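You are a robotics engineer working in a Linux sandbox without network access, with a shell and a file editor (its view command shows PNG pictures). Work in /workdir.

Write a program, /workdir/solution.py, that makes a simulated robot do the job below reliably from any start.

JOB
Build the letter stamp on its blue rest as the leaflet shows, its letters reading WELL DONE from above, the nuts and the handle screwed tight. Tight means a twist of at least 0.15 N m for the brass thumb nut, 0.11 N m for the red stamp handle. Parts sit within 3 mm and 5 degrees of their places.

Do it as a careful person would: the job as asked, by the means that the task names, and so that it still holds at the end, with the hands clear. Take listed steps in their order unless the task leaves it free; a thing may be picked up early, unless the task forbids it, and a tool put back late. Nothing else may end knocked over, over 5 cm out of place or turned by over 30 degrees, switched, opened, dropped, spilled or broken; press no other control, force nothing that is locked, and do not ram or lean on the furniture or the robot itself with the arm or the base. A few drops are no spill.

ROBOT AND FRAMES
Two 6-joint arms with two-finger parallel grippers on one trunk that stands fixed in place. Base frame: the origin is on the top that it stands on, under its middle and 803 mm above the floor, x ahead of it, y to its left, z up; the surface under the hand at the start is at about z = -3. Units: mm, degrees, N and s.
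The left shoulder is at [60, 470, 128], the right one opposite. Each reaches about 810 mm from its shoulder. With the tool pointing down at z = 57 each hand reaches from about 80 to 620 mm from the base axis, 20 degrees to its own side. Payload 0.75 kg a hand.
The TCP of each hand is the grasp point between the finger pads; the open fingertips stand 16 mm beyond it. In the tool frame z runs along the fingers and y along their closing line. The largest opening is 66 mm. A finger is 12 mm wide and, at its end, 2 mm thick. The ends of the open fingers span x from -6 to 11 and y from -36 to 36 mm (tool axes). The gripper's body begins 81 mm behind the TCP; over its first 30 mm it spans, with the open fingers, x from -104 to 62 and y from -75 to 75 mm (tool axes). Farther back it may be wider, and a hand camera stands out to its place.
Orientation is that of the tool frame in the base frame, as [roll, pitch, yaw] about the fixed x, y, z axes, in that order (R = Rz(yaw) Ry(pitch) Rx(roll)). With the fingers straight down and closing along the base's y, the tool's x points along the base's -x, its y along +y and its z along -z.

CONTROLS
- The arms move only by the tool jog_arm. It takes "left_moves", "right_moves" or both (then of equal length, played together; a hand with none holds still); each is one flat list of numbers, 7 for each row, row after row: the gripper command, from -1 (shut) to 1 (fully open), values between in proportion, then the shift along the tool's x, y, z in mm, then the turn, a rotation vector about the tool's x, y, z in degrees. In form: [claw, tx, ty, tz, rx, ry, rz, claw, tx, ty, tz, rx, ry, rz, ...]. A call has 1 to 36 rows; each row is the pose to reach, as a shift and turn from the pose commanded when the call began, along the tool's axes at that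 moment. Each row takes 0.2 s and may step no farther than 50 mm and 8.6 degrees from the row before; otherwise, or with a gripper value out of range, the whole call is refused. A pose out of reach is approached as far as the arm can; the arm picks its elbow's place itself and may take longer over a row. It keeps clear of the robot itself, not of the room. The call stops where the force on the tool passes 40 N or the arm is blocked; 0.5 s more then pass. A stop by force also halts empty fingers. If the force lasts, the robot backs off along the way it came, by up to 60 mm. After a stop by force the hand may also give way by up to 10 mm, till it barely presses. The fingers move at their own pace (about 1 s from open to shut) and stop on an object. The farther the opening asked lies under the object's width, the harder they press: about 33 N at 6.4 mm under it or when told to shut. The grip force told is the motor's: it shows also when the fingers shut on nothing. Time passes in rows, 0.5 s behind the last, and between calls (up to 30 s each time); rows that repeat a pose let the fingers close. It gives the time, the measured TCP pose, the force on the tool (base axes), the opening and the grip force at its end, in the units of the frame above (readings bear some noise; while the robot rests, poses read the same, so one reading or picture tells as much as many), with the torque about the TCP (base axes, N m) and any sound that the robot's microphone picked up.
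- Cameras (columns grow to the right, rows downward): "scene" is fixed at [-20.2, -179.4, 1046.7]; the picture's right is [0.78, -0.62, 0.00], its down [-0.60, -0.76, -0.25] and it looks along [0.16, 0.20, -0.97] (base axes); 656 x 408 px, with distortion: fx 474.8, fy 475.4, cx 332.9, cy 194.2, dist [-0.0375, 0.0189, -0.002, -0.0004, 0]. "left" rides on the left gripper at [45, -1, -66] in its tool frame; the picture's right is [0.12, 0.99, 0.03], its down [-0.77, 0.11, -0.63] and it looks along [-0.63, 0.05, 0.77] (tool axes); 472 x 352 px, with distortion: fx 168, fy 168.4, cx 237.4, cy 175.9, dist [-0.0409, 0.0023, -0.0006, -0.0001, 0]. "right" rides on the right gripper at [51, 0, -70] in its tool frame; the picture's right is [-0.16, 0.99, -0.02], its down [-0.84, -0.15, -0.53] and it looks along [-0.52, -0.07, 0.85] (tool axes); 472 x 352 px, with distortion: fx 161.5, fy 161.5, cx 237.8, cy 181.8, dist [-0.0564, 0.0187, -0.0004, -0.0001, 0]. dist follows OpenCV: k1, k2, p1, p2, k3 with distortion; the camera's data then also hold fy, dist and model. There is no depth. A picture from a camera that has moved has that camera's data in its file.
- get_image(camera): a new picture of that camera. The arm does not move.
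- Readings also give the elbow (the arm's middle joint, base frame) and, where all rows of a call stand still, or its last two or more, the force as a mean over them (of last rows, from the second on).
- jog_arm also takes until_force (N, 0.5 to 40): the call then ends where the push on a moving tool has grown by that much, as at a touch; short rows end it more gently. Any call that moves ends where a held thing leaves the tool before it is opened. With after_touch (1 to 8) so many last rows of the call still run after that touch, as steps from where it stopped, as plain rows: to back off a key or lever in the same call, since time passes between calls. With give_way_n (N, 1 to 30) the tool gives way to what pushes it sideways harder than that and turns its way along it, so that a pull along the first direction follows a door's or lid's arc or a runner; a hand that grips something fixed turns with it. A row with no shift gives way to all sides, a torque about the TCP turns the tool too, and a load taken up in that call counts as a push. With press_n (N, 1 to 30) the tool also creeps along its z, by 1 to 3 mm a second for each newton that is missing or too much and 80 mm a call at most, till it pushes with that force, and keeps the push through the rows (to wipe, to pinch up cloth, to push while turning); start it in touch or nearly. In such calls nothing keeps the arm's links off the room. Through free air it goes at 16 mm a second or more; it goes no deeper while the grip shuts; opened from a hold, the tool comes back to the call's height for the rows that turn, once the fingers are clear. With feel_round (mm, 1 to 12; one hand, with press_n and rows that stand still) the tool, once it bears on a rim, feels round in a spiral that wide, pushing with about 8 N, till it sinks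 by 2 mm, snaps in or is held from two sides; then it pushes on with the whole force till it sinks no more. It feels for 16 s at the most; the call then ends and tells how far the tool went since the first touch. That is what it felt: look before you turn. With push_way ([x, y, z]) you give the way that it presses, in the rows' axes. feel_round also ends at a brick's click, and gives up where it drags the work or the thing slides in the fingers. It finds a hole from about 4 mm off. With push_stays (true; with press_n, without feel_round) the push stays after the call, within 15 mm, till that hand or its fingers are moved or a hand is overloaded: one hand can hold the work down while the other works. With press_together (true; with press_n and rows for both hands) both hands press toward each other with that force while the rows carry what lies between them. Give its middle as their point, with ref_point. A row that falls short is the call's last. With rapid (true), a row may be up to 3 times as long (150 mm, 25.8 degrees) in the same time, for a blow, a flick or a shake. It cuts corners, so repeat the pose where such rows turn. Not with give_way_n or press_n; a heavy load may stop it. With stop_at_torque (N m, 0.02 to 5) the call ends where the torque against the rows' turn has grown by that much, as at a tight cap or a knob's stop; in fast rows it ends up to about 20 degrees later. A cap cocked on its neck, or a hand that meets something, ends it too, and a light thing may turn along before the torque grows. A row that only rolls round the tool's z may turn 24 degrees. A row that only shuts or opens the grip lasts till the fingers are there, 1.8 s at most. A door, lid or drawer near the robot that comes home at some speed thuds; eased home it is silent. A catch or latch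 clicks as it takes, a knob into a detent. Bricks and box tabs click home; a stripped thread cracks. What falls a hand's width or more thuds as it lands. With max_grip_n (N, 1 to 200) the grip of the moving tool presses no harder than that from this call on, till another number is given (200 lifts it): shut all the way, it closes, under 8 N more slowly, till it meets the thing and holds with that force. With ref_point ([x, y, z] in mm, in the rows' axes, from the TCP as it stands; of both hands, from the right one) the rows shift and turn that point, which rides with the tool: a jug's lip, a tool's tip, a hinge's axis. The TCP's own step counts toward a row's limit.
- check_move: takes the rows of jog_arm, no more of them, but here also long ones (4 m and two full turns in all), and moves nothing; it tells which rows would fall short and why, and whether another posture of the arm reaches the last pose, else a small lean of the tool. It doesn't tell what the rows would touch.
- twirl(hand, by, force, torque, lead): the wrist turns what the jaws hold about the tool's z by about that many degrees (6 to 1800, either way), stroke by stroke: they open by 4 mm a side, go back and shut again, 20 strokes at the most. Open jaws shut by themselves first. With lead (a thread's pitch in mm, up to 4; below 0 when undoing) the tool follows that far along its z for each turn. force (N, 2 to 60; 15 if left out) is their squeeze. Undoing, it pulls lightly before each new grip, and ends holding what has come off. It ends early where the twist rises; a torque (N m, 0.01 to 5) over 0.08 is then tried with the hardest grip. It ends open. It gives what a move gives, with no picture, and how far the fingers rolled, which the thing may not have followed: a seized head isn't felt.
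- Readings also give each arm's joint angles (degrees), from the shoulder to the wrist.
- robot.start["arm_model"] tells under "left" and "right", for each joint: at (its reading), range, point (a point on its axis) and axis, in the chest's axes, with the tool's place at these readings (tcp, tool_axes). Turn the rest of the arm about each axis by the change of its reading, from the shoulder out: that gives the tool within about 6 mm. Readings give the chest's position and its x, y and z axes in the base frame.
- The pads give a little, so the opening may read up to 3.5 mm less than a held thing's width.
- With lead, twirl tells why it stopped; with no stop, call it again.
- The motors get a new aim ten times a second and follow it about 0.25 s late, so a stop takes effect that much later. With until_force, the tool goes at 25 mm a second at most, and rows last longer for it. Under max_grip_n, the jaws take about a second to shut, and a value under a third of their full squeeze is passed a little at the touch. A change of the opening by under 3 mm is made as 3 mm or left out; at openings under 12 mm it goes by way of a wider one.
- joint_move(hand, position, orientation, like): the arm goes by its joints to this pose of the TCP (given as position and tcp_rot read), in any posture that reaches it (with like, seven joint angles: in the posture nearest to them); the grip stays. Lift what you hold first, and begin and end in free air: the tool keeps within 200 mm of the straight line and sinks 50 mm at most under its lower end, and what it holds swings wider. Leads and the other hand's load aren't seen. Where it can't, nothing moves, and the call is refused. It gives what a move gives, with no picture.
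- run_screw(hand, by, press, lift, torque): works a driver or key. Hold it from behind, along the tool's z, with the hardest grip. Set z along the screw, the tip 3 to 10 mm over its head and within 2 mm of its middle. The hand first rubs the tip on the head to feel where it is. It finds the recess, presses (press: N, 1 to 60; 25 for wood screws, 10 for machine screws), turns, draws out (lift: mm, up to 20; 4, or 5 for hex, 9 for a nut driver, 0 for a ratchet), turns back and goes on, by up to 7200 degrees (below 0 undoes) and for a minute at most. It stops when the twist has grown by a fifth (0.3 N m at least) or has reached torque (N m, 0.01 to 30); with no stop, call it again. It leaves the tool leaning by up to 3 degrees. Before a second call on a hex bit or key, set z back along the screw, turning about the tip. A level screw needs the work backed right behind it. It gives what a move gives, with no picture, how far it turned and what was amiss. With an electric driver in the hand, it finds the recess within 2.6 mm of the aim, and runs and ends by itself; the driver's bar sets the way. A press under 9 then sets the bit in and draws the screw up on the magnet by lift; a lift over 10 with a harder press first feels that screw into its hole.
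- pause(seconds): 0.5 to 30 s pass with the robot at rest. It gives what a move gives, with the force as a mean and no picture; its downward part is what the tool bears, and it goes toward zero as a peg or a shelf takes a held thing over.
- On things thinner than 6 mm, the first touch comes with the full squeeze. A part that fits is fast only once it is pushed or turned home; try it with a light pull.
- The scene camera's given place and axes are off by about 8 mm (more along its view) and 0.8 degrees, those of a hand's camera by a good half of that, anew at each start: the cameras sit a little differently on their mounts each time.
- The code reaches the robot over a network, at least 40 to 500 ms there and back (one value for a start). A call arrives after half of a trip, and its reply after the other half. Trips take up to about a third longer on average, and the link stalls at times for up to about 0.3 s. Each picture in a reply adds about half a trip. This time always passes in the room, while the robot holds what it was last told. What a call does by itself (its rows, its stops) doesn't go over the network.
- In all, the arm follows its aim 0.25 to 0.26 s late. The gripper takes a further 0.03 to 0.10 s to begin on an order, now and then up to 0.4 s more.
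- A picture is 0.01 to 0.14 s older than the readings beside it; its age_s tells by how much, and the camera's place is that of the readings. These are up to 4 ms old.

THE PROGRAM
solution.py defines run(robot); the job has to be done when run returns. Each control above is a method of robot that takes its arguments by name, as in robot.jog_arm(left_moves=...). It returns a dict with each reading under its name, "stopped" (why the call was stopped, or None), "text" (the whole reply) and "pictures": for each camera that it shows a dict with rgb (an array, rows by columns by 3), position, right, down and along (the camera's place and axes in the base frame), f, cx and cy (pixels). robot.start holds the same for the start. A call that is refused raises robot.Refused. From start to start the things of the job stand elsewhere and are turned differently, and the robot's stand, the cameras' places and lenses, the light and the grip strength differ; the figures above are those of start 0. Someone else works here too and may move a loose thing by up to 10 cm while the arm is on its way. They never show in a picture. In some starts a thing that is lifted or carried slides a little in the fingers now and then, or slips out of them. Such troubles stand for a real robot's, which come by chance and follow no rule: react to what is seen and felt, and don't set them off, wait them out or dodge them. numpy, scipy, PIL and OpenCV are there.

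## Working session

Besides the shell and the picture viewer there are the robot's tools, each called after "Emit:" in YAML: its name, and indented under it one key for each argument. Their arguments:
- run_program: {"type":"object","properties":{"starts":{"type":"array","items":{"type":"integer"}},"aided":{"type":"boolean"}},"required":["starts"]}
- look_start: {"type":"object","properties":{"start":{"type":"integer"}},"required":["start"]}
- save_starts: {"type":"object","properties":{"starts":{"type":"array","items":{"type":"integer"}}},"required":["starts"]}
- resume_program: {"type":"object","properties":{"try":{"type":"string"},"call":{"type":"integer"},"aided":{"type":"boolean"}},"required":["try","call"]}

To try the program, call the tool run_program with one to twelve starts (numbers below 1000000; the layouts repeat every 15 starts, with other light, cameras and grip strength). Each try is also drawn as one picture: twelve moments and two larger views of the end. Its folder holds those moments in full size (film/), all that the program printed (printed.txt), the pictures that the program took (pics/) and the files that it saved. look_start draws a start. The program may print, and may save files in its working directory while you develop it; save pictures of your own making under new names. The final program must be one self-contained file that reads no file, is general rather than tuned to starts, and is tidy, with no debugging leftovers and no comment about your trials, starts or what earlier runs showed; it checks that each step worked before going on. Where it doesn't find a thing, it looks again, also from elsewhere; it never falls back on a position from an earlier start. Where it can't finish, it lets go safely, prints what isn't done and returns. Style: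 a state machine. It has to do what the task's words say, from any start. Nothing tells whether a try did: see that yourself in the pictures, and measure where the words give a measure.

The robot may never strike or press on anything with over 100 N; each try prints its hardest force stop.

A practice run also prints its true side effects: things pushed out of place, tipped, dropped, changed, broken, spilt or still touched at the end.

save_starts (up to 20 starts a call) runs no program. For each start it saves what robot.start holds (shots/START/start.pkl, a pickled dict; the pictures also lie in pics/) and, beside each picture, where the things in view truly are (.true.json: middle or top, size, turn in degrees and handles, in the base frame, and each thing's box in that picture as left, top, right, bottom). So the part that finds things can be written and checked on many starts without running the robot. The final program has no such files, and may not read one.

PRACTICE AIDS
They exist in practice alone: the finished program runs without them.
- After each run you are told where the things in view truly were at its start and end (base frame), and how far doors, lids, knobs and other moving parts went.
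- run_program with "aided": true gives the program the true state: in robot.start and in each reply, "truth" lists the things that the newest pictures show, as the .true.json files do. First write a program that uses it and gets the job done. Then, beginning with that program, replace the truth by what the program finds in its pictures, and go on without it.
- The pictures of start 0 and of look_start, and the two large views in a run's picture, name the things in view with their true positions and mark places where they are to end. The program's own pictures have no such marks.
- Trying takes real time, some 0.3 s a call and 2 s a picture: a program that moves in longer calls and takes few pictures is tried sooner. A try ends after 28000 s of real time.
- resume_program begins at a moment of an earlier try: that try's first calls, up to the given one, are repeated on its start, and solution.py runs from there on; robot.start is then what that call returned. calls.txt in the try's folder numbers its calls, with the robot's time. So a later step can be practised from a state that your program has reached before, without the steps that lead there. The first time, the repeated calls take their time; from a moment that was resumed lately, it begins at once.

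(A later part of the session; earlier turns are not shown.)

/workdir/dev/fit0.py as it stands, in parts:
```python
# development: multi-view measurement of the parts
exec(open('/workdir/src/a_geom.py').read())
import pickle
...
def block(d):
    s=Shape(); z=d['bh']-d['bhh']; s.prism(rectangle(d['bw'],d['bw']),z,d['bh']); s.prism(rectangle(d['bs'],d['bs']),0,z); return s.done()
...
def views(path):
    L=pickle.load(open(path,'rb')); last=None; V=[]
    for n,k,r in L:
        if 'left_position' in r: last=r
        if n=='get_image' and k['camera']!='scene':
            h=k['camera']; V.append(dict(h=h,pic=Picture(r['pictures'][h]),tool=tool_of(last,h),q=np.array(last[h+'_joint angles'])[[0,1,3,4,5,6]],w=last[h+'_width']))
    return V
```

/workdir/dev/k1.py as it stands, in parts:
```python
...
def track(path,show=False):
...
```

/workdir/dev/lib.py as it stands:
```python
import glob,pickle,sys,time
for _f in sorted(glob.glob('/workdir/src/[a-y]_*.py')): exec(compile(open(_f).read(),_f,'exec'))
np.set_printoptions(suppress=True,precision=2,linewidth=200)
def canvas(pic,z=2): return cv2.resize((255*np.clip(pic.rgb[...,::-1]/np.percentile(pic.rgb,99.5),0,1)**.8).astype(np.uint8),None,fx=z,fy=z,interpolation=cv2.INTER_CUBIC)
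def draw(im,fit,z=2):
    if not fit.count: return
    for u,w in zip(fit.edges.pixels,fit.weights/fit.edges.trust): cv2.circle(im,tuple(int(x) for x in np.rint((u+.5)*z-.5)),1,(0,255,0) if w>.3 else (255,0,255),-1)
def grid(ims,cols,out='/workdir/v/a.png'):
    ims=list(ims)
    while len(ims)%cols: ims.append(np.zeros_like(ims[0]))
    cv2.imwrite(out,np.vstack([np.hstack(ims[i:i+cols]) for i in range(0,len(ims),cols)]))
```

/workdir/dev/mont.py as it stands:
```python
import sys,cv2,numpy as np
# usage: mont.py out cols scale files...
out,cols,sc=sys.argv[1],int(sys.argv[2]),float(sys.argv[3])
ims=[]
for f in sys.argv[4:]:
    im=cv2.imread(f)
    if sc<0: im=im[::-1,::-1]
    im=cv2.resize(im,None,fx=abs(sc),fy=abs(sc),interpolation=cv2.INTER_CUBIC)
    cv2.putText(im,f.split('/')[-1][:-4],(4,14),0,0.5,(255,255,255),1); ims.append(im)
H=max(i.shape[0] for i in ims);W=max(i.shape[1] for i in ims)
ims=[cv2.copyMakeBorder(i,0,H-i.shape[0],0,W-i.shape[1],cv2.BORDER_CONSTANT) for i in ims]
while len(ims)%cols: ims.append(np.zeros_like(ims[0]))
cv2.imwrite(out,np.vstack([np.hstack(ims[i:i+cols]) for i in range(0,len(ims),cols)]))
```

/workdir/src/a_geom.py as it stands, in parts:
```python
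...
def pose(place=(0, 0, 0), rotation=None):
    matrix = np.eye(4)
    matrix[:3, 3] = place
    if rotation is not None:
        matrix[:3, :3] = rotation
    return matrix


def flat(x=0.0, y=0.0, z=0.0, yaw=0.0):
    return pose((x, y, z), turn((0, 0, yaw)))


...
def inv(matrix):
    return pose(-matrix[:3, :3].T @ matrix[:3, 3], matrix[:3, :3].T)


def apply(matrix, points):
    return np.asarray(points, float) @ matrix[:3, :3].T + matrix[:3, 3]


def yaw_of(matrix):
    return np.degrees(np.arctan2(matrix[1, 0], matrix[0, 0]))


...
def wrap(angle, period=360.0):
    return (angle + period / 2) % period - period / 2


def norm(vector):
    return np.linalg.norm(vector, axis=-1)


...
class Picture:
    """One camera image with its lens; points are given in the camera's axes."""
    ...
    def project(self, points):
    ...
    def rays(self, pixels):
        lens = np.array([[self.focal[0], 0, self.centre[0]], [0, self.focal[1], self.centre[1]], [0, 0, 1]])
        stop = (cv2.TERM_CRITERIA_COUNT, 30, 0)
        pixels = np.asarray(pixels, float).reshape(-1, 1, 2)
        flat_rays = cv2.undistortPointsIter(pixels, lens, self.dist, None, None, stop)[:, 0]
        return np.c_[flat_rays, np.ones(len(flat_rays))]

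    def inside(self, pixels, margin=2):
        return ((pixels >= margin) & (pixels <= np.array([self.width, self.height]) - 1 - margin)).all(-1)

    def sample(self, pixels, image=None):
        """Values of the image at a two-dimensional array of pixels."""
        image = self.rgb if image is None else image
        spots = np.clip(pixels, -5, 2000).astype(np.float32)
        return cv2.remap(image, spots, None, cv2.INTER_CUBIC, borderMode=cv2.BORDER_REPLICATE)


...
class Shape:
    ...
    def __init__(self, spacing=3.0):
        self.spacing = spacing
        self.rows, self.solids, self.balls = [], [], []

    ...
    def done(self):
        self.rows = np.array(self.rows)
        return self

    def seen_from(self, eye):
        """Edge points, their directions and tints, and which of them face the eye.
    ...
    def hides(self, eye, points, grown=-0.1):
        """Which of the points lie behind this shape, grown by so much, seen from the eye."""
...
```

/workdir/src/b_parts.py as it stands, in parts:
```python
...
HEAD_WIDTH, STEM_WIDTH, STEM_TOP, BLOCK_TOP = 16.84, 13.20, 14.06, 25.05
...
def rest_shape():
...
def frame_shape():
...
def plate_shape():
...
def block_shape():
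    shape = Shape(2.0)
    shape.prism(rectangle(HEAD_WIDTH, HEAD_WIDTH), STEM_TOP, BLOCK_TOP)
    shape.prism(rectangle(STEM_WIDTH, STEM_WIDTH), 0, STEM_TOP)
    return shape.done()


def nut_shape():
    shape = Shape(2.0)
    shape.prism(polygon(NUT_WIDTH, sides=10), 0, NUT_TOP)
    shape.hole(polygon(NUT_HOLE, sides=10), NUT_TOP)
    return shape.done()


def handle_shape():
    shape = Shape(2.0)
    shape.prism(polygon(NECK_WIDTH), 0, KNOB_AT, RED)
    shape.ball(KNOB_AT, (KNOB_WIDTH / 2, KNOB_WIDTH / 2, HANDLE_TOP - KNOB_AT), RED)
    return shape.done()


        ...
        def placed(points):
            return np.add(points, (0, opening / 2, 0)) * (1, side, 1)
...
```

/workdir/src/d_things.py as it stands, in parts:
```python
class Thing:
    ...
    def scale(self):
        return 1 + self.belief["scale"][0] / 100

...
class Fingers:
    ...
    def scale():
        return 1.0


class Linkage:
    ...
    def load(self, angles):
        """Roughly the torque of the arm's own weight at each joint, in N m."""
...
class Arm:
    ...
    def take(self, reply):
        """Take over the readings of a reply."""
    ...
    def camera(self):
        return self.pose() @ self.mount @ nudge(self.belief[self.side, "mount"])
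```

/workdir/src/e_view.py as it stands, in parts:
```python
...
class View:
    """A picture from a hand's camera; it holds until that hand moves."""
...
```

```bash
cd /workdir && cat > dev/t.py <<'E'
exec(open('/workdir/dev/lib.py').read())
L=pickle.load(open('runs/009_start5/log.pkl','rb'))
for i,(n,k,r) in enumerate(L):
    if 'left_position' in r: last=r
    if n=='get_image' and k['camera']!='scene': c=k['camera']; print(i,c,last[c+'_position'],last[c+'_tcp_rot'],last[c+'_width'])
print([ (t['name'],t.get('size'),t.keys()) for t in L[0][2]['truth'] if 'block' in t['name']][:1])
E
OMP_NUM_THREADS=1 python dev/t.py; cat dev/c1.py
```

```text
2 right [300.4, -327.3, 119.9] [179.6, -5.3, -180.0] 65.9
4 right [310.9, -327.3, 84.6] [179.0, -4.3, -179.7] 19.6
6 left [281.4, 298.4, 119.0] [179.7, -5.1, 179.8] 65.9
8 left [281.2, 298.6, 83.3] [-179.6, -4.6, 179.7] 19.6
11 right [158.4, -259.9, 137.0] [-179.9, -0.1, 179.8] 65.9
13 right [96.5, -255.5, 98.1] [179.1, 0.5, 179.7] 65.9
15 right [84.8, -244.9, 99.1] [-179.2, 0.3, -90.4] 65.9
17 right [145.2, -246.3, 91.8] [-179.2, 10.1, -89.6] 65.9
19 right [214.5, -68.6, 111.4] [-180.0, 0.6, -178.6] 65.9
21 right [203.2, -61.8, 67.2] [179.4, 0.6, 171.4] 65.9
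23 right [174.9, -59.4, 61.5] [-179.7, -0.4, -99.5] 65.9
26 left [146.0, 193.8, 128.8] [-180.0, 0.2, -179.9] 65.9
28 left [122.4, 190.4, 77.3] [-179.7, 0.4, -179.9] 65.9
30 left [87.2, 163.9, 74.4] [179.4, -0.1, 90.4] 65.9
32 left [218.5, -66.0, 98.7] [179.4, 0.3, 160.8] 65.9
34 left [175.0, -57.3, 50.8] [180.0, -1.7, 81.2] 65.9
[('red letter block', [18.0, 18.0, 26.0], dict_keys(['name', 'centre', 'size', 'yaw', 'tilt', 'foot_top_z']))]
__name__='x'
exec(open('/workdir/dev/k1.py').read())
C={}
def disc(r,z): return np.c_[polygon(2*r,sides=24),np.full(24,z)]
def rect(a,b,z): return np.array([(x,y,z) for x in np.linspace(-a,a,12) for y in (-b,b)])
PT={'rest':rect(40,25,REST_FLOOR),'frame':rect(40,4,FRAME_THICK),'plate':rect(60,15,PLATE_THICK),'nut':disc(7,NUT_TOP),'handle':disc(11,40),'letter block':rect(7,7.3,BLOCK_TOP)[:,[1,0,2]]}
for s in (1,2,3,4,5,6,7,8,9,12,13,14):
    B,arms,table,things,ims,obs=track(f'runs/009_start{s}/log.pkl')
    for k,a,last,o,f in obs:
        pic=f.view.picture
        def add(n,P):
            Q=apply(f.placed,P*f.scale); uv=pic.project(Q); ok=pic.inside(uv)&(~f.view.hidden(Q,o) if n!='finger' else True)
            if ok.sum()>8: C.setdefault(n,[]).append((s,a.side,np.median(pic.sample(uv[ok][None])[0],0)))
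        if o.name=='fingers':
            if last[a.side+'_width']>60: add('finger',np.array([(11-z*.15,g*(34.5-z*.1),z) for z in np.linspace(-20,0,8) for g in(-1,1)])-[3,0,0])
            continue
        if f.support<.55: continue
        add(o.truth['name'].split()[0] if 'block' in o.name else o.name,PT[o.name])
        if o.name=='rest': add('table',rect(80,65,0))
        if o.name=='letter block': add('board',rect(18,19,8))
        if o.name=='nut': add('tray',disc(17,0))
pickle.dump(C,open('/tmp/col.pkl','wb'))
im=np.full((800,1000,3),255,np.uint8)
for n,v in C.items():
    c=np.array([x[2] for x in v]); u=c/c.sum(1)[:,None]; print(n,len(v),np.median(c,0),'bright',np.percentile(c.max(1),[0,5,95,100]),'chrom',u.mean(0),(u.std(0)*100).round(1))
    for x,y in zip(u,c):
        p=(int(x[0]*1300-100),int(800-x[1]*1300)); cv2.circle(im,p,3,tuple(map(float,y[::-1]*220/y.max())),-1 if n not in('table','tray','board','finger') else 1)
    cv2.putText(im,n,(int(u[:,0].mean()*1300-100),int(800-u[:,1].mean()*1300)),0,.5,(0,0,0))
cv2.imwrite('v/a.png',im)
```

```bash
cd /workdir && ls -la /tmp/col.pkl; cat > dev/t.py <<'E'
import pickle,numpy as np
np.set_printoptions(suppress=True,precision=2,linewidth=200)
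C=pickle.load(open('/tmp/col.pkl','rb'))
for ref in(None,'frame','finger','rest'):
    G={}
    if ref:
        for s,h,c in C[ref]: G.setdefault((s,h),[]).append(c/c.mean())
        G={k:np.median(v,0) for k,v in G.items()}; m=np.mean(list(G.values()),0); G={k:v/m for k,v in G.items()}
    print(ref,end=': ')
    for n,v in C.items():
        c=np.array([x[2]/G.get(x[:2],1) for x in v]); u=c/c.sum(1)[:,None]; d=np.linalg.norm(u-u.mean(0),axis=1); print(n,'%.0f/%.0f'%(100*np.sqrt((d**2).mean()),100*np.percentile(d,97)),end='  ')
    print()
for n,v in C.items():
    c=np.array([x[2] for x in v]); print(n,np.median(c,0),np.percentile(c.mean(1),[2,50,98]))
E
python dev/t.py
```

```text
-rw-r--r-- 1 agent agent 39070 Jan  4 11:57 /tmp/col.pkl
None: finger 4/9  handle 8/15  plate 3/6  nut 11/23  tray 5/11  frame 1/2  rest 2/4  table 8/14  red 5/8  board 3/6  yellow 4/9  green 6/14  blue 5/9  orange 6/12  purple 6/12  pink 2/3  black 3/5  
frame: finger 4/8  handle 7/14  plate 2/4  nut 11/23  tray 4/9  frame 0/0  rest 2/4  table 8/13  red 5/8  board 3/6  yellow 4/9  green 6/14  blue 5/9  orange 6/12  purple 6/12  pink 2/3  black 3/5  
finger: finger 3/7  handle 7/13  plate 3/5  nut 10/23  tray 4/7  frame 2/4  rest 3/5  table 8/12  red 5/9  board 3/6  yellow 4/8  green 6/13  blue 6/10  orange 5/8  purple 6/12  pink 3/4  black 2/4  
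rest: finger 4/8  handle 8/15  plate 3/5  nut 10/22  tray 4/9  frame 2/3  rest 1/2  table 8/13  red 4/8  board 2/5  yellow 4/8  green 6/13  blue 5/8  orange 6/12  purple 5/11  pink 2/3  black 2/3  
finger [21.34 18.52 11.74] [ 9.04 16.96 29.06]
handle [121.59  40.42  27.58] [44.43 65.96 83.57]
plate [58.37 36.89 18.21] [29.4  37.34 61.27]
nut [173.76 130.3   29.07] [ 59.83 111.3  244.03]
tray [114.73  88.62  47.08] [ 66.7   84.23 133.54]
frame [141.27 138.92 111.64] [119.64 129.9  190.95]
rest [50.4  66.98 82.63] [44.36 66.77 92.54]
table [102.09  70.34   6.08] [46.84 61.51 82.59]
red [124.73  44.26  29.51] [48.54 64.48 85.8 ]
board [111.24  88.31  51.81] [ 57.53  84.71 120.79]
yellow [155.4  132.46  28.72] [ 71.6  108.3  141.35]
green [ 51.74 101.37  40.15] [45.08 63.6  96.62]
blue [ 46.15  68.33 104.16] [ 48.35  75.2  112.88]
orange [156.92  78.94  24.61] [ 65.07  86.66 145.3 ]
purple [81.75 49.96 88.61] [ 53.25  75.74 109.27]
pink [182.11 115.25 113.13] [ 75.06 137.32 157.55]
black [66.41 62.52 48.43] [38.44 59.5  81.59]
```

```bash
cd /workdir && cat > dev/t.py <<'E'
import pickle,numpy as np
np.set_printoptions(suppress=True,precision=2,linewidth=200)
C=pickle.load(open('/tmp/col.pkl','rb'))
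for n,v in C.items():
    c=np.array([x[2] for x in v]); z=(c@np.exp(2j*np.pi*np.arange(3)/3))/(c.max(1)+8)
    m=np.angle(z.mean()); h=np.degrees(np.angle(z*np.exp(-1j*m))+m)
    print('%7s'%n,len(v),'hue',np.percentile(h,[1,10,50,90,99]).round(),'sat',np.percentile(abs(z),[1,10,50,90,99]),'val',np.percentile(c.max(1),[1,50,99]).round())
E
python dev/t.py
```

```text
 finger 168 hue [27. 35. 46. 55. 67.] sat [0.07 0.18 0.27 0.35 0.4 ] val [10. 21. 36.]
 handle 17 hue [ 4.  5.  7. 10. 12.] sat [0.53 0.58 0.72 0.78 0.79] val [ 93. 122. 175.]
  plate 15 hue [22. 26. 30. 35. 36.] sat [0.44 0.46 0.5  0.54 0.58] val [43. 58. 94.]
    nut 30 hue [38. 40. 45. 60. 67.] sat [0.07 0.16 0.67 0.75 0.77] val [ 90. 174. 255.]
   tray 30 hue [24. 35. 40. 44. 48.] sat [0.31 0.37 0.47 0.57 0.63] val [ 88. 115. 172.]
  frame 12 hue [41. 44. 62. 68. 73.] sat [0.13 0.15 0.17 0.22 0.24] val [130. 143. 211.]
   rest 53 hue [-163. -157. -152. -144. -141.] sat [0.22 0.26 0.32 0.37 0.4 ] val [ 53.  83. 121.]
  table 52 hue [27. 31. 46. 52. 54.] sat [0.52 0.58 0.79 0.86 0.87] val [ 76. 102. 140.]
    red 24 hue [-2.  5.  9. 12. 13.] sat [0.58 0.62 0.68 0.71 0.74] val [ 92. 125. 159.]
  board 220 hue [25. 31. 40. 46. 49.] sat [0.29 0.37 0.43 0.49 0.52] val [ 71. 111. 155.]
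 yellow 43 hue [41. 45. 51. 55. 56.] sat [0.54 0.63 0.72 0.77 0.8 ] val [ 94. 155. 200.]
  green 43 hue [ 71. 104. 111. 120. 124.] sat [0.38 0.44 0.52 0.58 0.62] val [ 66. 101. 145.]
   blue 29 hue [-155. -148. -139. -136. -130.] sat [0.24 0.29 0.47 0.53 0.54] val [ 57. 104. 163.]
 orange 23 hue [19. 20. 26. 29. 31.] sat [0.51 0.56 0.68 0.74 0.77] val [111. 157. 214.]
 purple 22 hue [-86. -86. -70. -61.  23.] sat [0.24 0.31 0.37 0.42 0.45] val [ 63.  93. 140.]
   pink 12 hue [-2. -1.  2.  9.  9.] sat [0.31 0.31 0.35 0.38 0.42] val [ 95. 182. 209.]
  black 14 hue [28. 33. 53. 67. 74.] sat [0.07 0.11 0.2  0.28 0.29] val [43. 66. 87.]
```

```bash
cd /workdir && cat > src/g_find.py <<'E'


# ----------------------------------------------------------------- finding

def arc(x, width, start, end):
    angles = np.radians(np.linspace(start, end, 25))
    return list(zip(x + width * np.cos(angles), 5.4 * np.sin(angles)))


STROKES = {
    "W": [[(-5.4, 5.4), (-2.7, -5.4), (0, 2.2), (2.7, -5.4), (5.4, 5.4)]],
    "E": [[(3.8, 5.4), (-3.8, 5.4), (-3.8, -5.4), (3.8, -5.4)], [(-3.8, 0), (2.4, 0)]],
    "L": [[(-3.5, 5.4), (-3.5, -5.4), (3.8, -5.4)]],
    "D": [[(-3.5, 5.4), (-3.5, -5.4)] + arc(-1, 5.5, -90, 90) + [(-3.5, 5.4)]],
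    "O": [arc(0, 4.4, 0, 360)],
    "N": [[(-3.8, -5.4), (-3.8, 5.4), (3.8, -5.4), (3.8, 5.4)]],
    "A": [[(-4.4, -5.4), (0, 5.4), (4.4, -5.4)], [(-2.7, -1.6), (2.7, -1.6)]],
    "T": [[(-4.4, 5.4), (4.4, 5.4)], [(0, 5.4), (0, -5.4)]],
}


def likeness(rgb, colour):
    """From 0 to 1: how like a colour, given as hue and saturation, these values are."""
    hue, saturation = colour
    off = rgb @ np.exp(1j * np.radians(np.array([0, 120, 240]) - hue)) / (np.maximum(rgb.max(-1), 0) + 8) - saturation
    return (1 + (off.real / (0.1 + 0.4 * saturation)) ** 2 + (off.imag / 0.17) ** 2) ** -2


def face_values(fit, points):
    """The picture at a grid of points of a fitted thing."""
    return fit.view.picture.sample(fit.view.picture.project(apply(fit.placed, points * fit.scale)))


def read_letter(fit):
    """For each letter and each quarter turn, how well it matches the top of a fitted block."""
    ticks = np.arange(-18, 19) / 2
    x, y = np.meshgrid(ticks, ticks)
    face = face_values(fit, np.dstack([x, y, np.full_like(x, BLOCK_TOP)])) @ np.float32([0.3, 0.5, 0.2])
    blur = 8 * np.hypot(0.3, 0.7 * fit.placed[2, 3] / fit.view.picture.focal[0])
    matches = {}
    for (letter, strokes), yaw in itertools.product(STROKES.items(), (0, 90, 180, 270)):
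        sheet = np.zeros((116, 116), np.float32)
        for stroke in strokes:
            cv2.polylines(sheet, [np.int32(np.rint(stroke @ flat(yaw=yaw)[:2, :2].T * 8 + 57.5))], False, 1, 17)
        sheet = cv2.resize(cv2.GaussianBlur(sheet, None, blur), (29, 29), interpolation=cv2.INTER_AREA)
        match = cv2.matchTemplate(face, -sheet if letter == "E" else sheet, cv2.TM_CCOEFF_NORMED)
        matches[letter, yaw] = match[2:-2, 2:-2].max()
    return matches


class Chart:
    """A picture laid flat on a level plane, with the borders of a part's colour marked in it."""

    WAYS = 16

    def __init__(self, view, part, middle, reach):
        self.view, self.part, self.middle = view, part, np.array(middle, float)
        self.grain = 2.0 if part.shape.radius > 50 else 1.0
        self.margin = int((part.shape.radius + 10) / self.grain)
        self.cells = int(reach / self.grain)
        spots = apply(inv(view.camera()), self.grid(self.cells + self.margin))
        pixels = view.picture.project(spots)
        rgb = cv2.GaussianBlur(view.picture.sample(pixels), None, 0.6)
        seen = (view.picture.sample(pixels, view.clear()) > 0.5) & view.picture.inside(pixels) & (spots[..., 2] > 20)
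        like, shade = np.float32(likeness(rgb, part.colour)), np.log(np.maximum(rgb, 0) + 20)

        def moved(image, way):
            return np.roll(image, -np.rint([way.real, way.imag]).astype(int), (0, 1))

        def differs(first, second):
            change = np.square(first - second).sum(2)
            return change / (change + 0.06)

        self.borders = []
        for way in np.exp(2j * np.pi * np.arange(self.WAYS) / self.WAYS):
            border = differs(shade, moved(shade, 4 * way)) * (1 - 0.6 * differs(moved(shade, 1.5j * way), moved(shade, -1.5j * way)))
            self.borders.append(np.where(seen & moved(seen, 4 * way), like * border, np.float32(0.08)))

    def grid(self, cells):
        ticks = np.arange(-cells, cells + 1) * self.grain
        x, y = np.meshgrid(ticks, ticks, indexing="ij")
        return np.dstack([x, y, 0 * x]) + self.middle

    def match(self, placed):
        """How well the part's outline fits, for each shift of it from this pose."""
        back = inv(placed)
        eye, plane = apply(back, self.view.camera()[:3, 3]), apply(back, self.grid(self.margin))
        mask = self.part.shape.hides(eye / self.part.scale(), (2 * plane - eye).reshape(-1, 3) / self.part.scale())
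        mask = mask.reshape(plane.shape[:2])
        depth = ndimage.distance_transform_edt(mask)
        inward = np.gradient(ndimage.gaussian_filter(np.float32(mask), 1.5))
        ring = np.argwhere((depth > 1.9) & (depth < 2.9))
        ring = ring[::1 + len(ring) // 90]
        size, total = 2 * self.cells + 1, 0.0
        for i, j in ring:
            way = round(np.arctan2(-inward[1][i, j], -inward[0][i, j]) / (2 * np.pi) * self.WAYS)
            total = total + self.borders[way][i:i + size, j:j + size]
        return total / len(ring)

    def guesses(self, lie, period, floor):
        """The likeliest poses of the part if it lies like this at any yaw, each with its score."""
        yaws = np.arange(0, period, 5 if self.grain > 1 else 15)
        poses = [flat(*self.middle[:2], floor, yaw) @ lie for yaw in yaws]
        scores = np.array([self.match(placed) for placed in poses])
        best = scores.max(0)
        peaks = np.argwhere(best == ndimage.maximum_filter(best, 15))
        peaks = sorted(map(tuple, peaks), key=lambda peak: -best[peak])[:6]
        return [(best[i, j], flat(*np.subtract((i, j), self.cells) * self.grain) @ poses[scores[:, i, j].argmax()])
                for i, j in peaks]
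E
python - <<'E'
import re
p='/workdir/src/a_geom.py'; s=open(p).read()
s=s.replace("""        self.rows = np.array(self.rows)
        return self
""","""        self.rows = np.array(self.rows)
        self.radius = norm(self.rows[:, :3]).max()
        return self
""").replace("        self.spacing = spacing\n","        self.spacing, self.radius = spacing, 0.0\n")
open(p,'w').write(s)
p='/workdir/src/e_view.py'; s=open(p).read()
s+='''
    def clear(self):
        """An image that is 1 where the fingers leave the view clear."""
        picture, back = self.picture, inv(self.fingers.pose()) @ self.camera()
        pixels = np.dstack(np.meshgrid(np.arange(2, picture.width, 4), np.arange(2, picture.height, 4)))
        hidden = self.fingers.shape.hides(back[:3, 3], apply(back, 300 * picture.rays(pixels)), 2.0)
        return cv2.resize(np.float32(~hidden).reshape(pixels.shape[:2]), (picture.width, picture.height))
'''
open(p,'w').write(s)
E
cat > dev/d1.py <<'E'
__name__='x'
exec(open('/workdir/dev/k1.py').read())
COL={'rest':(-151,.32),'frame':(60,.16),'plate':(30,.5),'nut':(47,.66),'handle':(7,.7),'red':(9,.68),'yellow':(51,.71),'green':(111,.52),'blue':(-140,.45),'orange':(26,.67),'purple':(-71,.37)}
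LET=dict(red='W',yellow='E',green='L',blue='D',orange='O',purple='N',pink='A',black='T')
TOP={'rest':(0,10,180),'frame':(12,9.7,180),'plate':(12,8.7,180),'nut':(8,12.4,1),'handle':(8,36,1),'letter block':(8,25,90)}
R={};G={}
for s in (1,2,3,4,5,6,7,8,9,12,13,14):
    B,arms,table,things,ims,obs=track(f'runs/009_start{s}/log.pkl')
    for k,a,last,o,f in obs:
        if o.name=='fingers': continue
        a.take(last); v=f.view; n=o.truth['name'].split()[0] if 'block' in o.name else o.name
        d=norm(f.placed[:3,3]); 
        if 'block' in o.name and f.support>.5 and f.count>35:
            m=read_letter(f); b=max(m,key=m.get); good=[x for x in m if x[0]==LET[n] and x[1]%(180 if LET[n] in 'ON' else 360)==0]
            G.setdefault(LET[n],[]).append((d,max(m[x] for x in good),max(m[x] for x in m if x not in good and x[0]==LET[n]),max(m[x] for x in m if x[0]!=LET[n])))
        if n not in COL: continue
        o.colour=COL[n]; foot,top,per=TOP[o.name]; fl=table.pose()[2,3]+foot
        mid=a.pose()@flat(x=25); mid=np.r_[mid[:2,3],fl+top]
        if norm(o.pose()[:2,3]-mid[:2])>120 or v.picture.sample(v.picture.project(apply(f.placed,[[0,0,top]]))[None],v.clear())[0,0]<.5: continue
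        t0=time.time(); g=Chart(v,o,mid,130).guesses(np.eye(4),per,fl); t0=time.time()-t0
        same=[t for t in things if t.truth['name']==o.truth['name']]
        hit=[x for x in g if norm(x[1][:2,3]-o.pose()[:2,3])<8]; wrong=[x for x in g if all(norm(x[1][:2,3]-t.pose()[:2,3])>8 for t in same)]
        R.setdefault(n,[]).append((hit[0][0] if hit else 0,wrong[0][0] if wrong else 0,abs(wrap(yaw_of(hit[0][1])-yaw_of(o.pose()),per)) if hit else 0,t0,s,k))
for n,v in R.items():
    v=np.array(v); print('%7s'%n,len(v),'true',np.percentile(v[:,0],[0,10,50]),'false',np.percentile(v[:,1],[50,90,100]),'first %.2f'%(v[:,0]>v[:,1]).mean(),'yaw',np.percentile(v[:,2],[90,100]),'t %.2f'%v[:,3].mean(),[tuple(map(int,x[4:])) for x in v if x[0]==0][:6])
for n,v in G.items():
    v=np.array(v); print(n,len(v),'d',np.percentile(v[:,0],[0,50,100]).round(),'true',np.percentile(v[:,1],[0,10,50]),'over own turns',np.percentile(v[:,1]-v[:,2],[0,10,50]),'over others',np.percentile(v[:,1]-v[:,3],[0,10,50]))
E
time OMP_NUM_THREADS=1 python dev/d1.py
```

```text
  frame 45 true [0.   0.   0.44] false [0.4  0.52 0.58] first 0.62 yaw [1.39 1.72] t 0.27 [(1, 7), (2, 7), (3, 7), (4, 7), (6, 7), (7, 7)]
  plate 48 true [0.   0.23 0.48] false [0.36 0.46 0.61] first 0.75 yaw [3.21 5.82] t 0.16 [(2, 0), (2, 1), (2, 6), (7, 5), (7, 6)]
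 handle 18 true [0.38 0.41 0.61] false [0.16 0.22 0.25] first 1.00 yaw [0.06 0.07] t 0.11 []
    nut 29 true [0.   0.   0.46] false [0.36 0.46 0.49] first 0.62 yaw [0.41 0.5 ] t 0.09 [(1, 6), (3, 5), (3, 6), (4, 6), (5, 6), (6, 6)]
   rest 55 true [0.   0.14 0.46] false [0.38 0.46 0.49] first 0.89 yaw [2.83 3.22] t 0.50 [(4, 12), (5, 10), (6, 12), (12, 12), (13, 12), (14, 12)]
    red 31 true [0.26 0.27 0.51] false [0.2  0.28 0.34] first 0.94 yaw [9.61 9.76] t 0.12 []
 yellow 55 true [0.   0.04 0.53] false [0.37 0.42 0.49] first 0.85 yaw [ 9.26 12.48] t 0.12 [(1, 13), (3, 14), (3, 14), (3, 15), (9, 15), (13, 13)]
  green 57 true [0.2  0.31 0.51] false [0.2  0.23 0.29] first 1.00 yaw [ 6.35 11.35] t 0.12 []
   blue 30 true [0.19 0.31 0.49] false [0.23 0.36 0.47] first 0.90 yaw [9.27 9.46] t 0.12 []
 orange 26 true [0.25 0.38 0.49] false [0.3  0.4  0.42] first 0.92 yaw [7.13 7.28] t 0.12 []
 purple 29 true [0.   0.21 0.46] false [0.13 0.21 0.23] first 0.97 yaw [6.55 7.48] t 0.12 [(8, 13)]
W 30 d [133. 167. 236.] true [0.19 0.61 0.96] over own turns [-0.04  0.17  0.53] over others [-0.21 -0.04  0.36]
L 48 d [132. 165. 235.] true [0.32 0.92 0.96] over own turns [0.09 0.64 0.71] over others [-0.05  0.32  0.36]
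D 28 d [133. 159. 239.] true [0.65 0.86 0.97] over own turns [0.11 0.2  0.23] over others [0.04 0.07 0.09]
O 22 d [130. 155. 215.] true [0.14 0.69 0.96] over own turns [-0.05  0.15  0.22] over others [-0.27  0.05  0.09]
N 24 d [133. 161. 232.] true [0.05 0.82 0.97] over own turns [-0.09  0.51  0.65] over others [-0.36  0.21  0.39]
A 18 d [140. 149. 203.] true [-0.65 -0.57 -0.37] over own turns [-0.49 -0.48 -0.34] over others [-1.   -0.92 -0.73]
E 46 d [134. 165. 236.] true [-0.09  0.61  0.93] over own turns [-0.41  0.24  0.33] over others [-0.54  0.22  0.58]
T 14 d [137. 151. 204.] true [0.61 0.93 0.97] over own turns [0.3  0.46 0.49] over others [0.1  0.46 0.52]
real	1m56.813s
user	1m57.056s
sys	0m0.560s
```

```bash
cd /workdir && cat > dev/d0.py <<'E'
__name__='x'
exec(open('/workdir/dev/k1.py').read())
out=[]
for s in (1,2,3,4,5,6,7,8,9,12,13,14):
    B,arms,table,things,ims,obs=track(f'runs/009_start{s}/log.pkl'); L=pickle.load(open(f'runs/009_start{s}/log.pkl','rb')); V=[]
    for n,k,r in L:
        if 'left_position' in r: last=r
        if n=='get_image' and k['camera']!='scene':
            a=arms[k['camera']]; a.take(last); V.append((r['pictures'][a.side],a.pose(),a.camera(),a.opening))
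    out.append((s,V,[(o.name,o.truth['name'],o.pose(),o.scale()) for o in things],table.pose()[2,3]))
pickle.dump(out,open('/tmp/views.pkl','wb'))
E
OMP_NUM_THREADS=1 python dev/d0.py
python - <<'E'
p='/workdir/src/g_find.py'; s=open(p).read()
s=s.replace("""        size, total = 2 * self.cells + 1, 0.0
        for i, j in ring:
            way = round(np.arctan2(-inward[1][i, j], -inward[0][i, j]) / (2 * np.pi) * self.WAYS)
            total = total + self.borders[way][i:i + size, j:j + size]
        return total / len(ring)
""","""        size, sides = 2 * self.cells + 1, ([], [], [], [])
        for i, j in ring:
            way = np.degrees(np.arctan2(-inward[1][i, j], -inward[0][i, j]))
            sides[round((way - yaw) / 90) % 4].append(self.borders[round(way / 360 * self.WAYS)][i:i + size, j:j + size])
        return np.prod([sum(side) / len(side) for side in sides], axis=0) ** 0.25
""").replace("def match(self, placed):","def match(self, placed, yaw):").replace("[self.match(placed) for placed in poses]","list(map(self.match, poses, yaws))")
open(p,'w').write(s)
E
cat > dev/d1.py <<'E'
exec(open('/workdir/dev/lib.py').read())
from types import SimpleNamespace as NS
COL={'rest':(-151,.32),'frame':(60,.16),'plate':(30,.5),'nut':(47,.66),'handle':(7,.7),'red':(9,.68),'yellow':(51,.71),'green':(111,.52),'blue':(-140,.45),'orange':(26,.67),'purple':(-71,.37)}
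TOP={'rest':(0,7,180,rest_shape()),'frame':(12,9.7,180,frame_shape()),'plate':(12,8.7,180,plate_shape()),'nut':(8,12.4,1,nut_shape()),'handle':(8,36,1,handle_shape()),'letter block':(8,25,90,block_shape())}
R={};bad=[]
for s,V,T,tz in pickle.load(open('/tmp/views.pkl','rb')):
  for k,(data,P,Cm,op) in enumerate(V):
    v=View(NS(belief=None,camera=lambda:Cm,pose=lambda:P,opening=op),data,[]); cl=v.clear()
    for name,full,Q,sc in T:
        n=full.split()[0] if 'block' in name else name
        if n not in COL or (sys.argv[1:] and n not in sys.argv[1:]): continue
        foot,top,per,sh=TOP[name]; fl=tz+foot; o=NS(shape=sh,colour=COL[n],scale=lambda:sc)
        mid=P@flat(x=25); mid=np.r_[mid[:2,3],fl+top]
        uv=v.picture.project(apply(inv(Cm)@Q,sh.rows[:,:3]))
        if abs(Q[:2,3]-mid[:2]).max()>120 or ((v.picture.sample(uv[None],cl)[0]>.5)&v.picture.inside(uv)).mean()<.85: continue
        t0=time.time(); g=Chart(v,o,mid,130).guesses(np.eye(4),per,fl); t0=time.time()-t0
        same=[t for t in T if t[1]==full]
        hit=[x for x in g if norm(x[1][:2,3]-Q[:2,3])<8]; wrong=[x for x in g if all(norm(x[1][:2,3]-t[2][:2,3])>max(8,sh.radius*.6) for t in same)]
        R.setdefault(n,[]).append((hit[0][0] if hit else 0,wrong[0][0] if wrong else 0,abs(wrap(yaw_of(hit[0][1])-yaw_of(Q),per)) if hit else 0,t0,s,k))
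        if R[n][-1][0]<=R[n][-1][1]:
            im=canvas(v.picture,1)
            for x,c in((wrong[:1],(255,0,255)),(hit[:1],(0,255,0))):
                for sc_,W in x:
                    for u in v.picture.project(apply(inv(Cm)@W,sh.rows[::3,:3])): cv2.circle(im,tuple(int(q) for q in u),0,c,-1)
            cv2.putText(im,'%s %d/%d %.2f<%.2f'%(n,s,k,*R[n][-1][:2]),(4,14),0,.5,(255,255,255),1); bad.append(im[:200,40:-40])
for n,v in R.items():
    v=np.array(v); print('%7s'%n,len(v),'true',np.percentile(v[:,0],[0,10,50]),'false',np.percentile(v[:,1],[50,90,100]),'first %.2f'%(v[:,0]>v[:,1]).mean(),'yaw',np.percentile(v[:,2],[90,100]),'t %.2f'%v[:,3].mean(),[tuple(map(int,x[4:])) for x in v if x[0]==0][:6])
if bad: grid(bad[::1+len(bad)//13][:12],3)
E
time OMP_NUM_THREADS=1 python dev/d1.py
```

```text
Traceback (most recent call last):
  File "/workdir/dev/d1.py", line 16, in <module>
    t0=time.time(); g=Chart(v,o,mid,130).guesses(np.eye(4),per,fl); t0=time.time()-t0
                      ~~~~~~~~~~~~~~~~~~~~~~~~~~^^^^^^^^^^^^^^^^^^
  File "/workdir/src/g_find.py", line 104, in guesses
    scores = np.array(list(map(self.match, poses, yaws)))
                      ~~~~^^^^^^^^^^^^^^^^^^^^^^^^^^^^^^
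  File "/workdir/src/g_find.py", line 98, in match
    return np.prod([sum(side) / len(side) for side in sides], axis=0) ** 0.25
                    ~~~~~~~~~~^~~~~~~~~~~
ZeroDivisionError: division by zero

real	0m1.558s
user	0m1.446s
sys	0m0.116s
```

View /workdir/v/a.png

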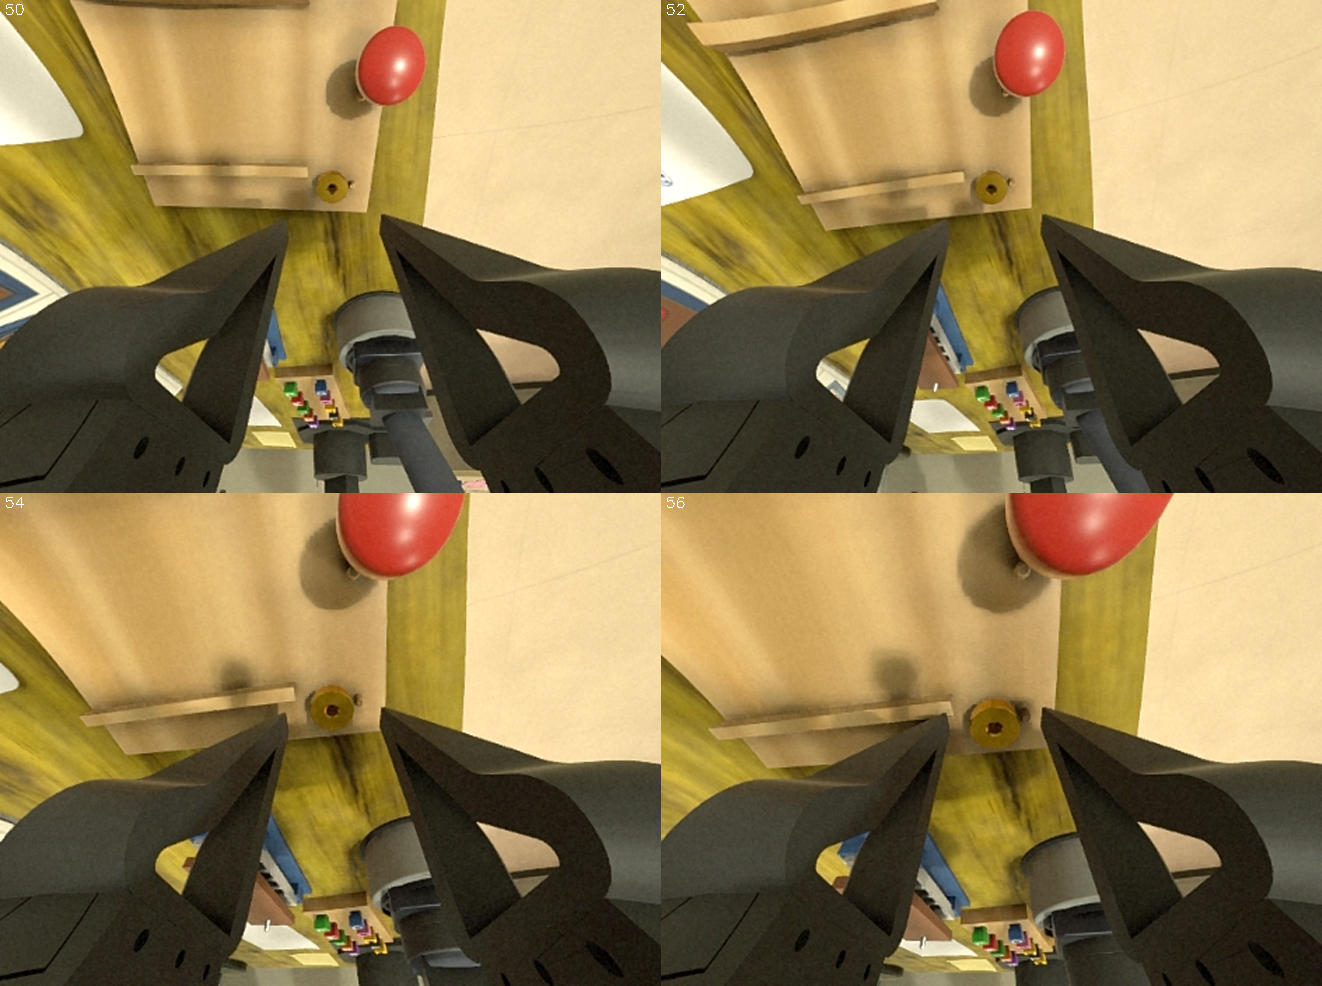

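```bash
cd /workdir && sed -i 's/for side in sides\], axis=0)/for side in sides if side], axis=0)/' src/g_find.py && time OMP_NUM_THREADS=1 python dev/d1.py
```

```text
  plate 22 true [0.37 0.45 0.56] false [0.32 0.42 0.62] first 0.95 yaw [2.73 3.51] t 0.17 []
  frame 25 true [0.3 0.4 0.6] false [0.32 0.45 0.5 ] first 1.00 yaw [1.59 1.72] t 0.28 []
 handle 19 true [0.31 0.36 0.57] false [0.09 0.14 0.2 ] first 1.00 yaw [0.04 0.07] t 0.12 []
   rest 26 true [0.  0.  0.4] false [0.4  0.44 0.46] first 0.65 yaw [2.77 6.82] t 0.51 [(2, 8), (2, 10), (4, 8), (4, 9), (4, 10), (4, 14)]
    red 28 true [0.27 0.35 0.5 ] false [0.16 0.27 0.34] first 0.93 yaw [9.66 9.76] t 0.13 []
 yellow 43 true [0.   0.36 0.58] false [0.28 0.36 0.4 ] first 0.98 yaw [ 8.93 35.52] t 0.13 [(3, 13)]
  green 49 true [0.28 0.35 0.48] false [0.08 0.08 0.19] first 1.00 yaw [ 6.35 15.9 ] t 0.13 []
   blue 29 true [0.17 0.29 0.49] false [0.2  0.32 0.4 ] first 0.93 yaw [ 9.29 12.33] t 0.13 []
 purple 26 true [0.17 0.2  0.43] false [0.08 0.08 0.08] first 1.00 yaw [ 7.02 13.18] t 0.13 []
 orange 24 true [0.33 0.37 0.49] false [0.24 0.36 0.4 ] first 0.96 yaw [ 7.28 38.01] t 0.13 []
    nut 21 true [0.   0.   0.56] false [0.28 0.41 0.43] first 0.76 yaw [0.44 0.5 ] t 0.10 [(3, 6), (4, 6), (5, 6), (6, 6)]
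real	0m57.329s
user	0m56.857s
sys	0m1.099s
```

View /workdir/v/a.png

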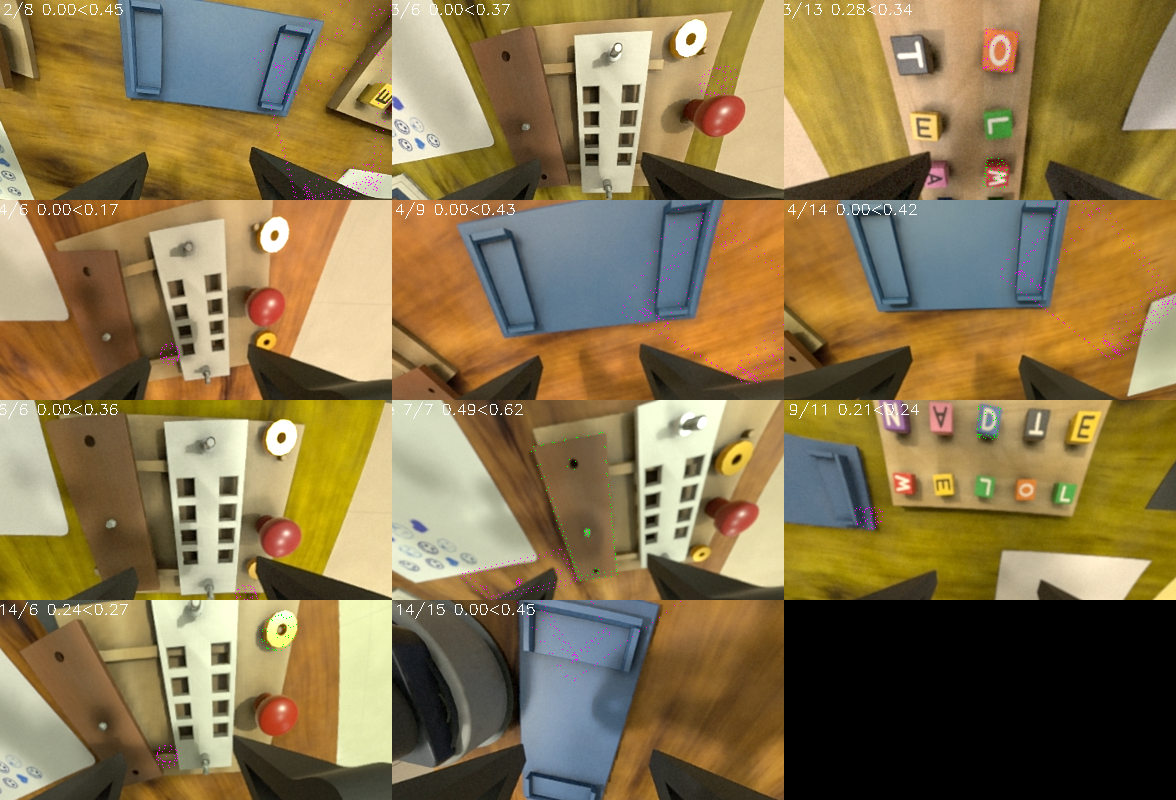

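```bash
cd /workdir && python - <<'E'
p='/workdir/src/g_find.py'; s=open(p).read()
s=s.replace("        ring = ring[::1 + len(ring) // 90]\n","        ring = ring[np.argsort(np.arctan2(*(ring - ring.mean(0)).T))][::1 + len(ring) // 90]\n")
s=s.replace("""    return (1 + (off.real / (0.1 + 0.4 * saturation)) ** 2 + (off.imag / 0.17) ** 2) ** -2
""","""    glare = 0.7 * (rgb[..., 1] > 235)
    return np.maximum((1 + (off.real / (0.1 + 0.4 * saturation)) ** 2 + (off.imag / 0.17) ** 2) ** -2, glare)
""").replace("np.prod([sum(side) / len(side) for side in sides if side], axis=0) ** 0.25","np.exp(np.mean([np.log(sum(side) / len(side) + 1e-3) for side in sides if side], axis=0))")
open(p,'w').write(s)
E
time OMP_NUM_THREADS=1 python dev/d1.py
```

```text
  plate 22 true [0.   0.47 0.55] false [0.27 0.35 0.36] first 0.95 yaw [2.68 3.53] t 0.16 [(3, 7)]
  frame 25 true [0.29 0.38 0.63] false [0.32 0.44 0.49] first 1.00 yaw [1.72 3.61] t 0.27 []
 handle 19 true [0.31 0.36 0.56] false [0.12 0.14 0.19] first 1.00 yaw [0.04 0.07] t 0.11 []
   rest 26 true [0.   0.31 0.42] false [0.19 0.23 0.25] first 0.92 yaw [3.   3.22] t 0.49 [(2, 8), (2, 10)]
    red 28 true [0.27 0.35 0.51] false [0.16 0.27 0.34] first 0.93 yaw [9.66 9.76] t 0.12 []
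 yellow 43 true [0.   0.36 0.58] false [0.28 0.36 0.4 ] first 0.98 yaw [ 8.93 35.52] t 0.12 [(3, 13)]
  green 49 true [0.28 0.35 0.48] false [0.08 0.08 0.19] first 1.00 yaw [ 6.35 15.9 ] t 0.12 []
   blue 29 true [0.17 0.29 0.49] false [0.2  0.32 0.4 ] first 0.93 yaw [ 9.29 12.33] t 0.12 []
 purple 26 true [0.18 0.2  0.43] false [0.08 0.08 0.08] first 1.00 yaw [ 7.02 13.18] t 0.12 []
 orange 24 true [0.33 0.37 0.49] false [0.24 0.36 0.4 ] first 0.96 yaw [ 7.28 38.01] t 0.12 []
    nut 21 true [0.46 0.5  0.63] false [0.28 0.41 0.43] first 1.00 yaw [0.44 0.5 ] t 0.09 []
real	0m54.810s
user	0m54.364s
sys	0m1.052s
```

```bash
cd /workdir && ls runs/009_start14/film runs/009_start14/pics | head -50; python dev/mont.py v/a.png 3 0.75 $(ls runs/009_start14/film/*.png | sed -n '6,11p')
```

```text
runs/009_start14/film:
00_0s.png
01_6s.png
02_11s.png
03_12s.png
04_20s.png
05_26s.png
06_26s.png
07_31s.png
08_38s.png
09_44s.png
10_51s.png
11_52s.png

runs/009_start14/pics:
000_left.json
000_left.png
000_right.json
000_right.png
000_scene.json
000_scene.png
002_right.json
002_right.png
005_right.json
005_right.png
007_left.json
007_left.png
010_left.json
010_left.png
011_scene.json
011_scene.png
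013_right.json
013_right.png
015_right.json
015_right.png
018_right.json
018_right.png
020_right.json
020_right.png
023_right.json
023_right.png
025_right.json
025_right.png
028_right.json
028_right.png
032_left.json
032_left.png
034_left.json
034_left.png
037_left.json
```

View /workdir/v/a.png

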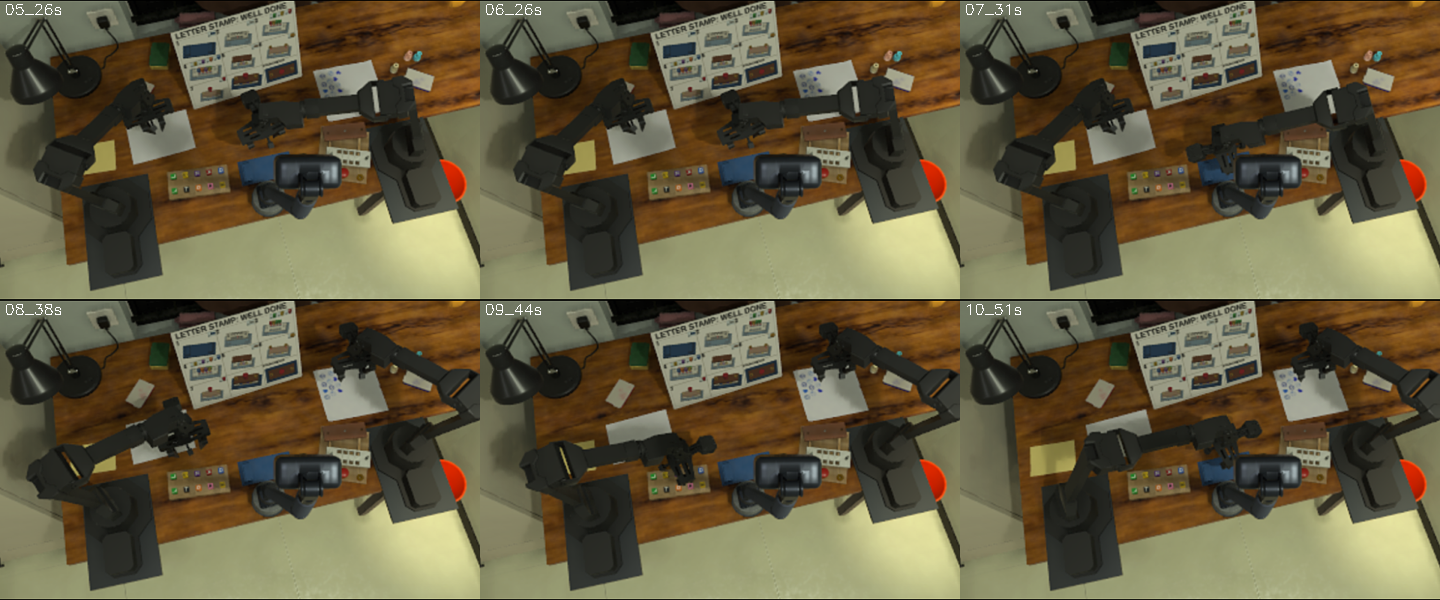

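```bash
cd /workdir && cat > dev/t.py <<'E'
exec(open('/workdir/dev/lib.py').read())
from types import SimpleNamespace as NS
ims=[]
for s,V,T,tz in pickle.load(open('/tmp/views.pkl','rb')):
    F=[t[2] for t in T if t[0]=='frame'][0]; sc=T[0][3]
    print(s,' '.join('%s(%.0f,%.0f,%.0f)'%(t[0][0],*(inv(F)@t[2])[:2,3]/sc,wrap(yaw_of(inv(F)@t[2]),36 if t[0]=='nut' else 180)) for t in T if t[0] in('nut','handle','plate')))
    if s in(1,3,6,14):
      data,P,Cm,op=V[5]; pic=Picture(data)
      x,y=np.meshgrid(np.arange(-90,90,.4),np.arange(0,90,.4)); W=apply(inv(Cm)@F,np.dstack([x,y,0*x-3])); a=pic.sample(pic.project(W))[...,::-1]; ims.append((255*np.clip(a/a.max(),0,1)**.8).astype(np.uint8))
grid(ims,2)
E
OMP_NUM_THREADS=1 python dev/t.py
```

```text
1 p(0,-80,-0) h(-13,59,-20) n(58,61,13) n(-57,61,2)
2 p(-1,-87,-4) h(2,58,-82) n(58,61,5) n(-70,58,-9)
3 p(-6,-77,7) h(-14,84,71) n(55,61,-10) n(-68,59,-17)
4 p(1,-96,-9) h(-8,58,86) n(38,72,-3) n(-58,69,2)
5 p(-10,-79,10) h(-3,72,53) n(55,73,14) n(-60,72,-18)
6 p(-6,-78,1) h(8,57,-43) n(51,53,1) n(-62,55,10)
7 p(6,-83,-4) h(17,58,-14) n(75,54,-16) n(-27,55,-9)
8 p(5,-79,1) h(-0,61,59) n(58,61,-12) n(-70,55,14)
9 p(-1,-87,-2) h(3,76,4) n(60,73,-14) n(-54,79,-12)
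12 p(-17,-78,-5) h(7,61,-17) n(64,55,4) n(-50,67,-4)
13 p(3,-84,11) h(3,57,90) n(61,62,-18) n(-54,52,1)
14 p(16,-91,13) h(15,61,31) n(-43,62,-16) n(72,59,17)
```

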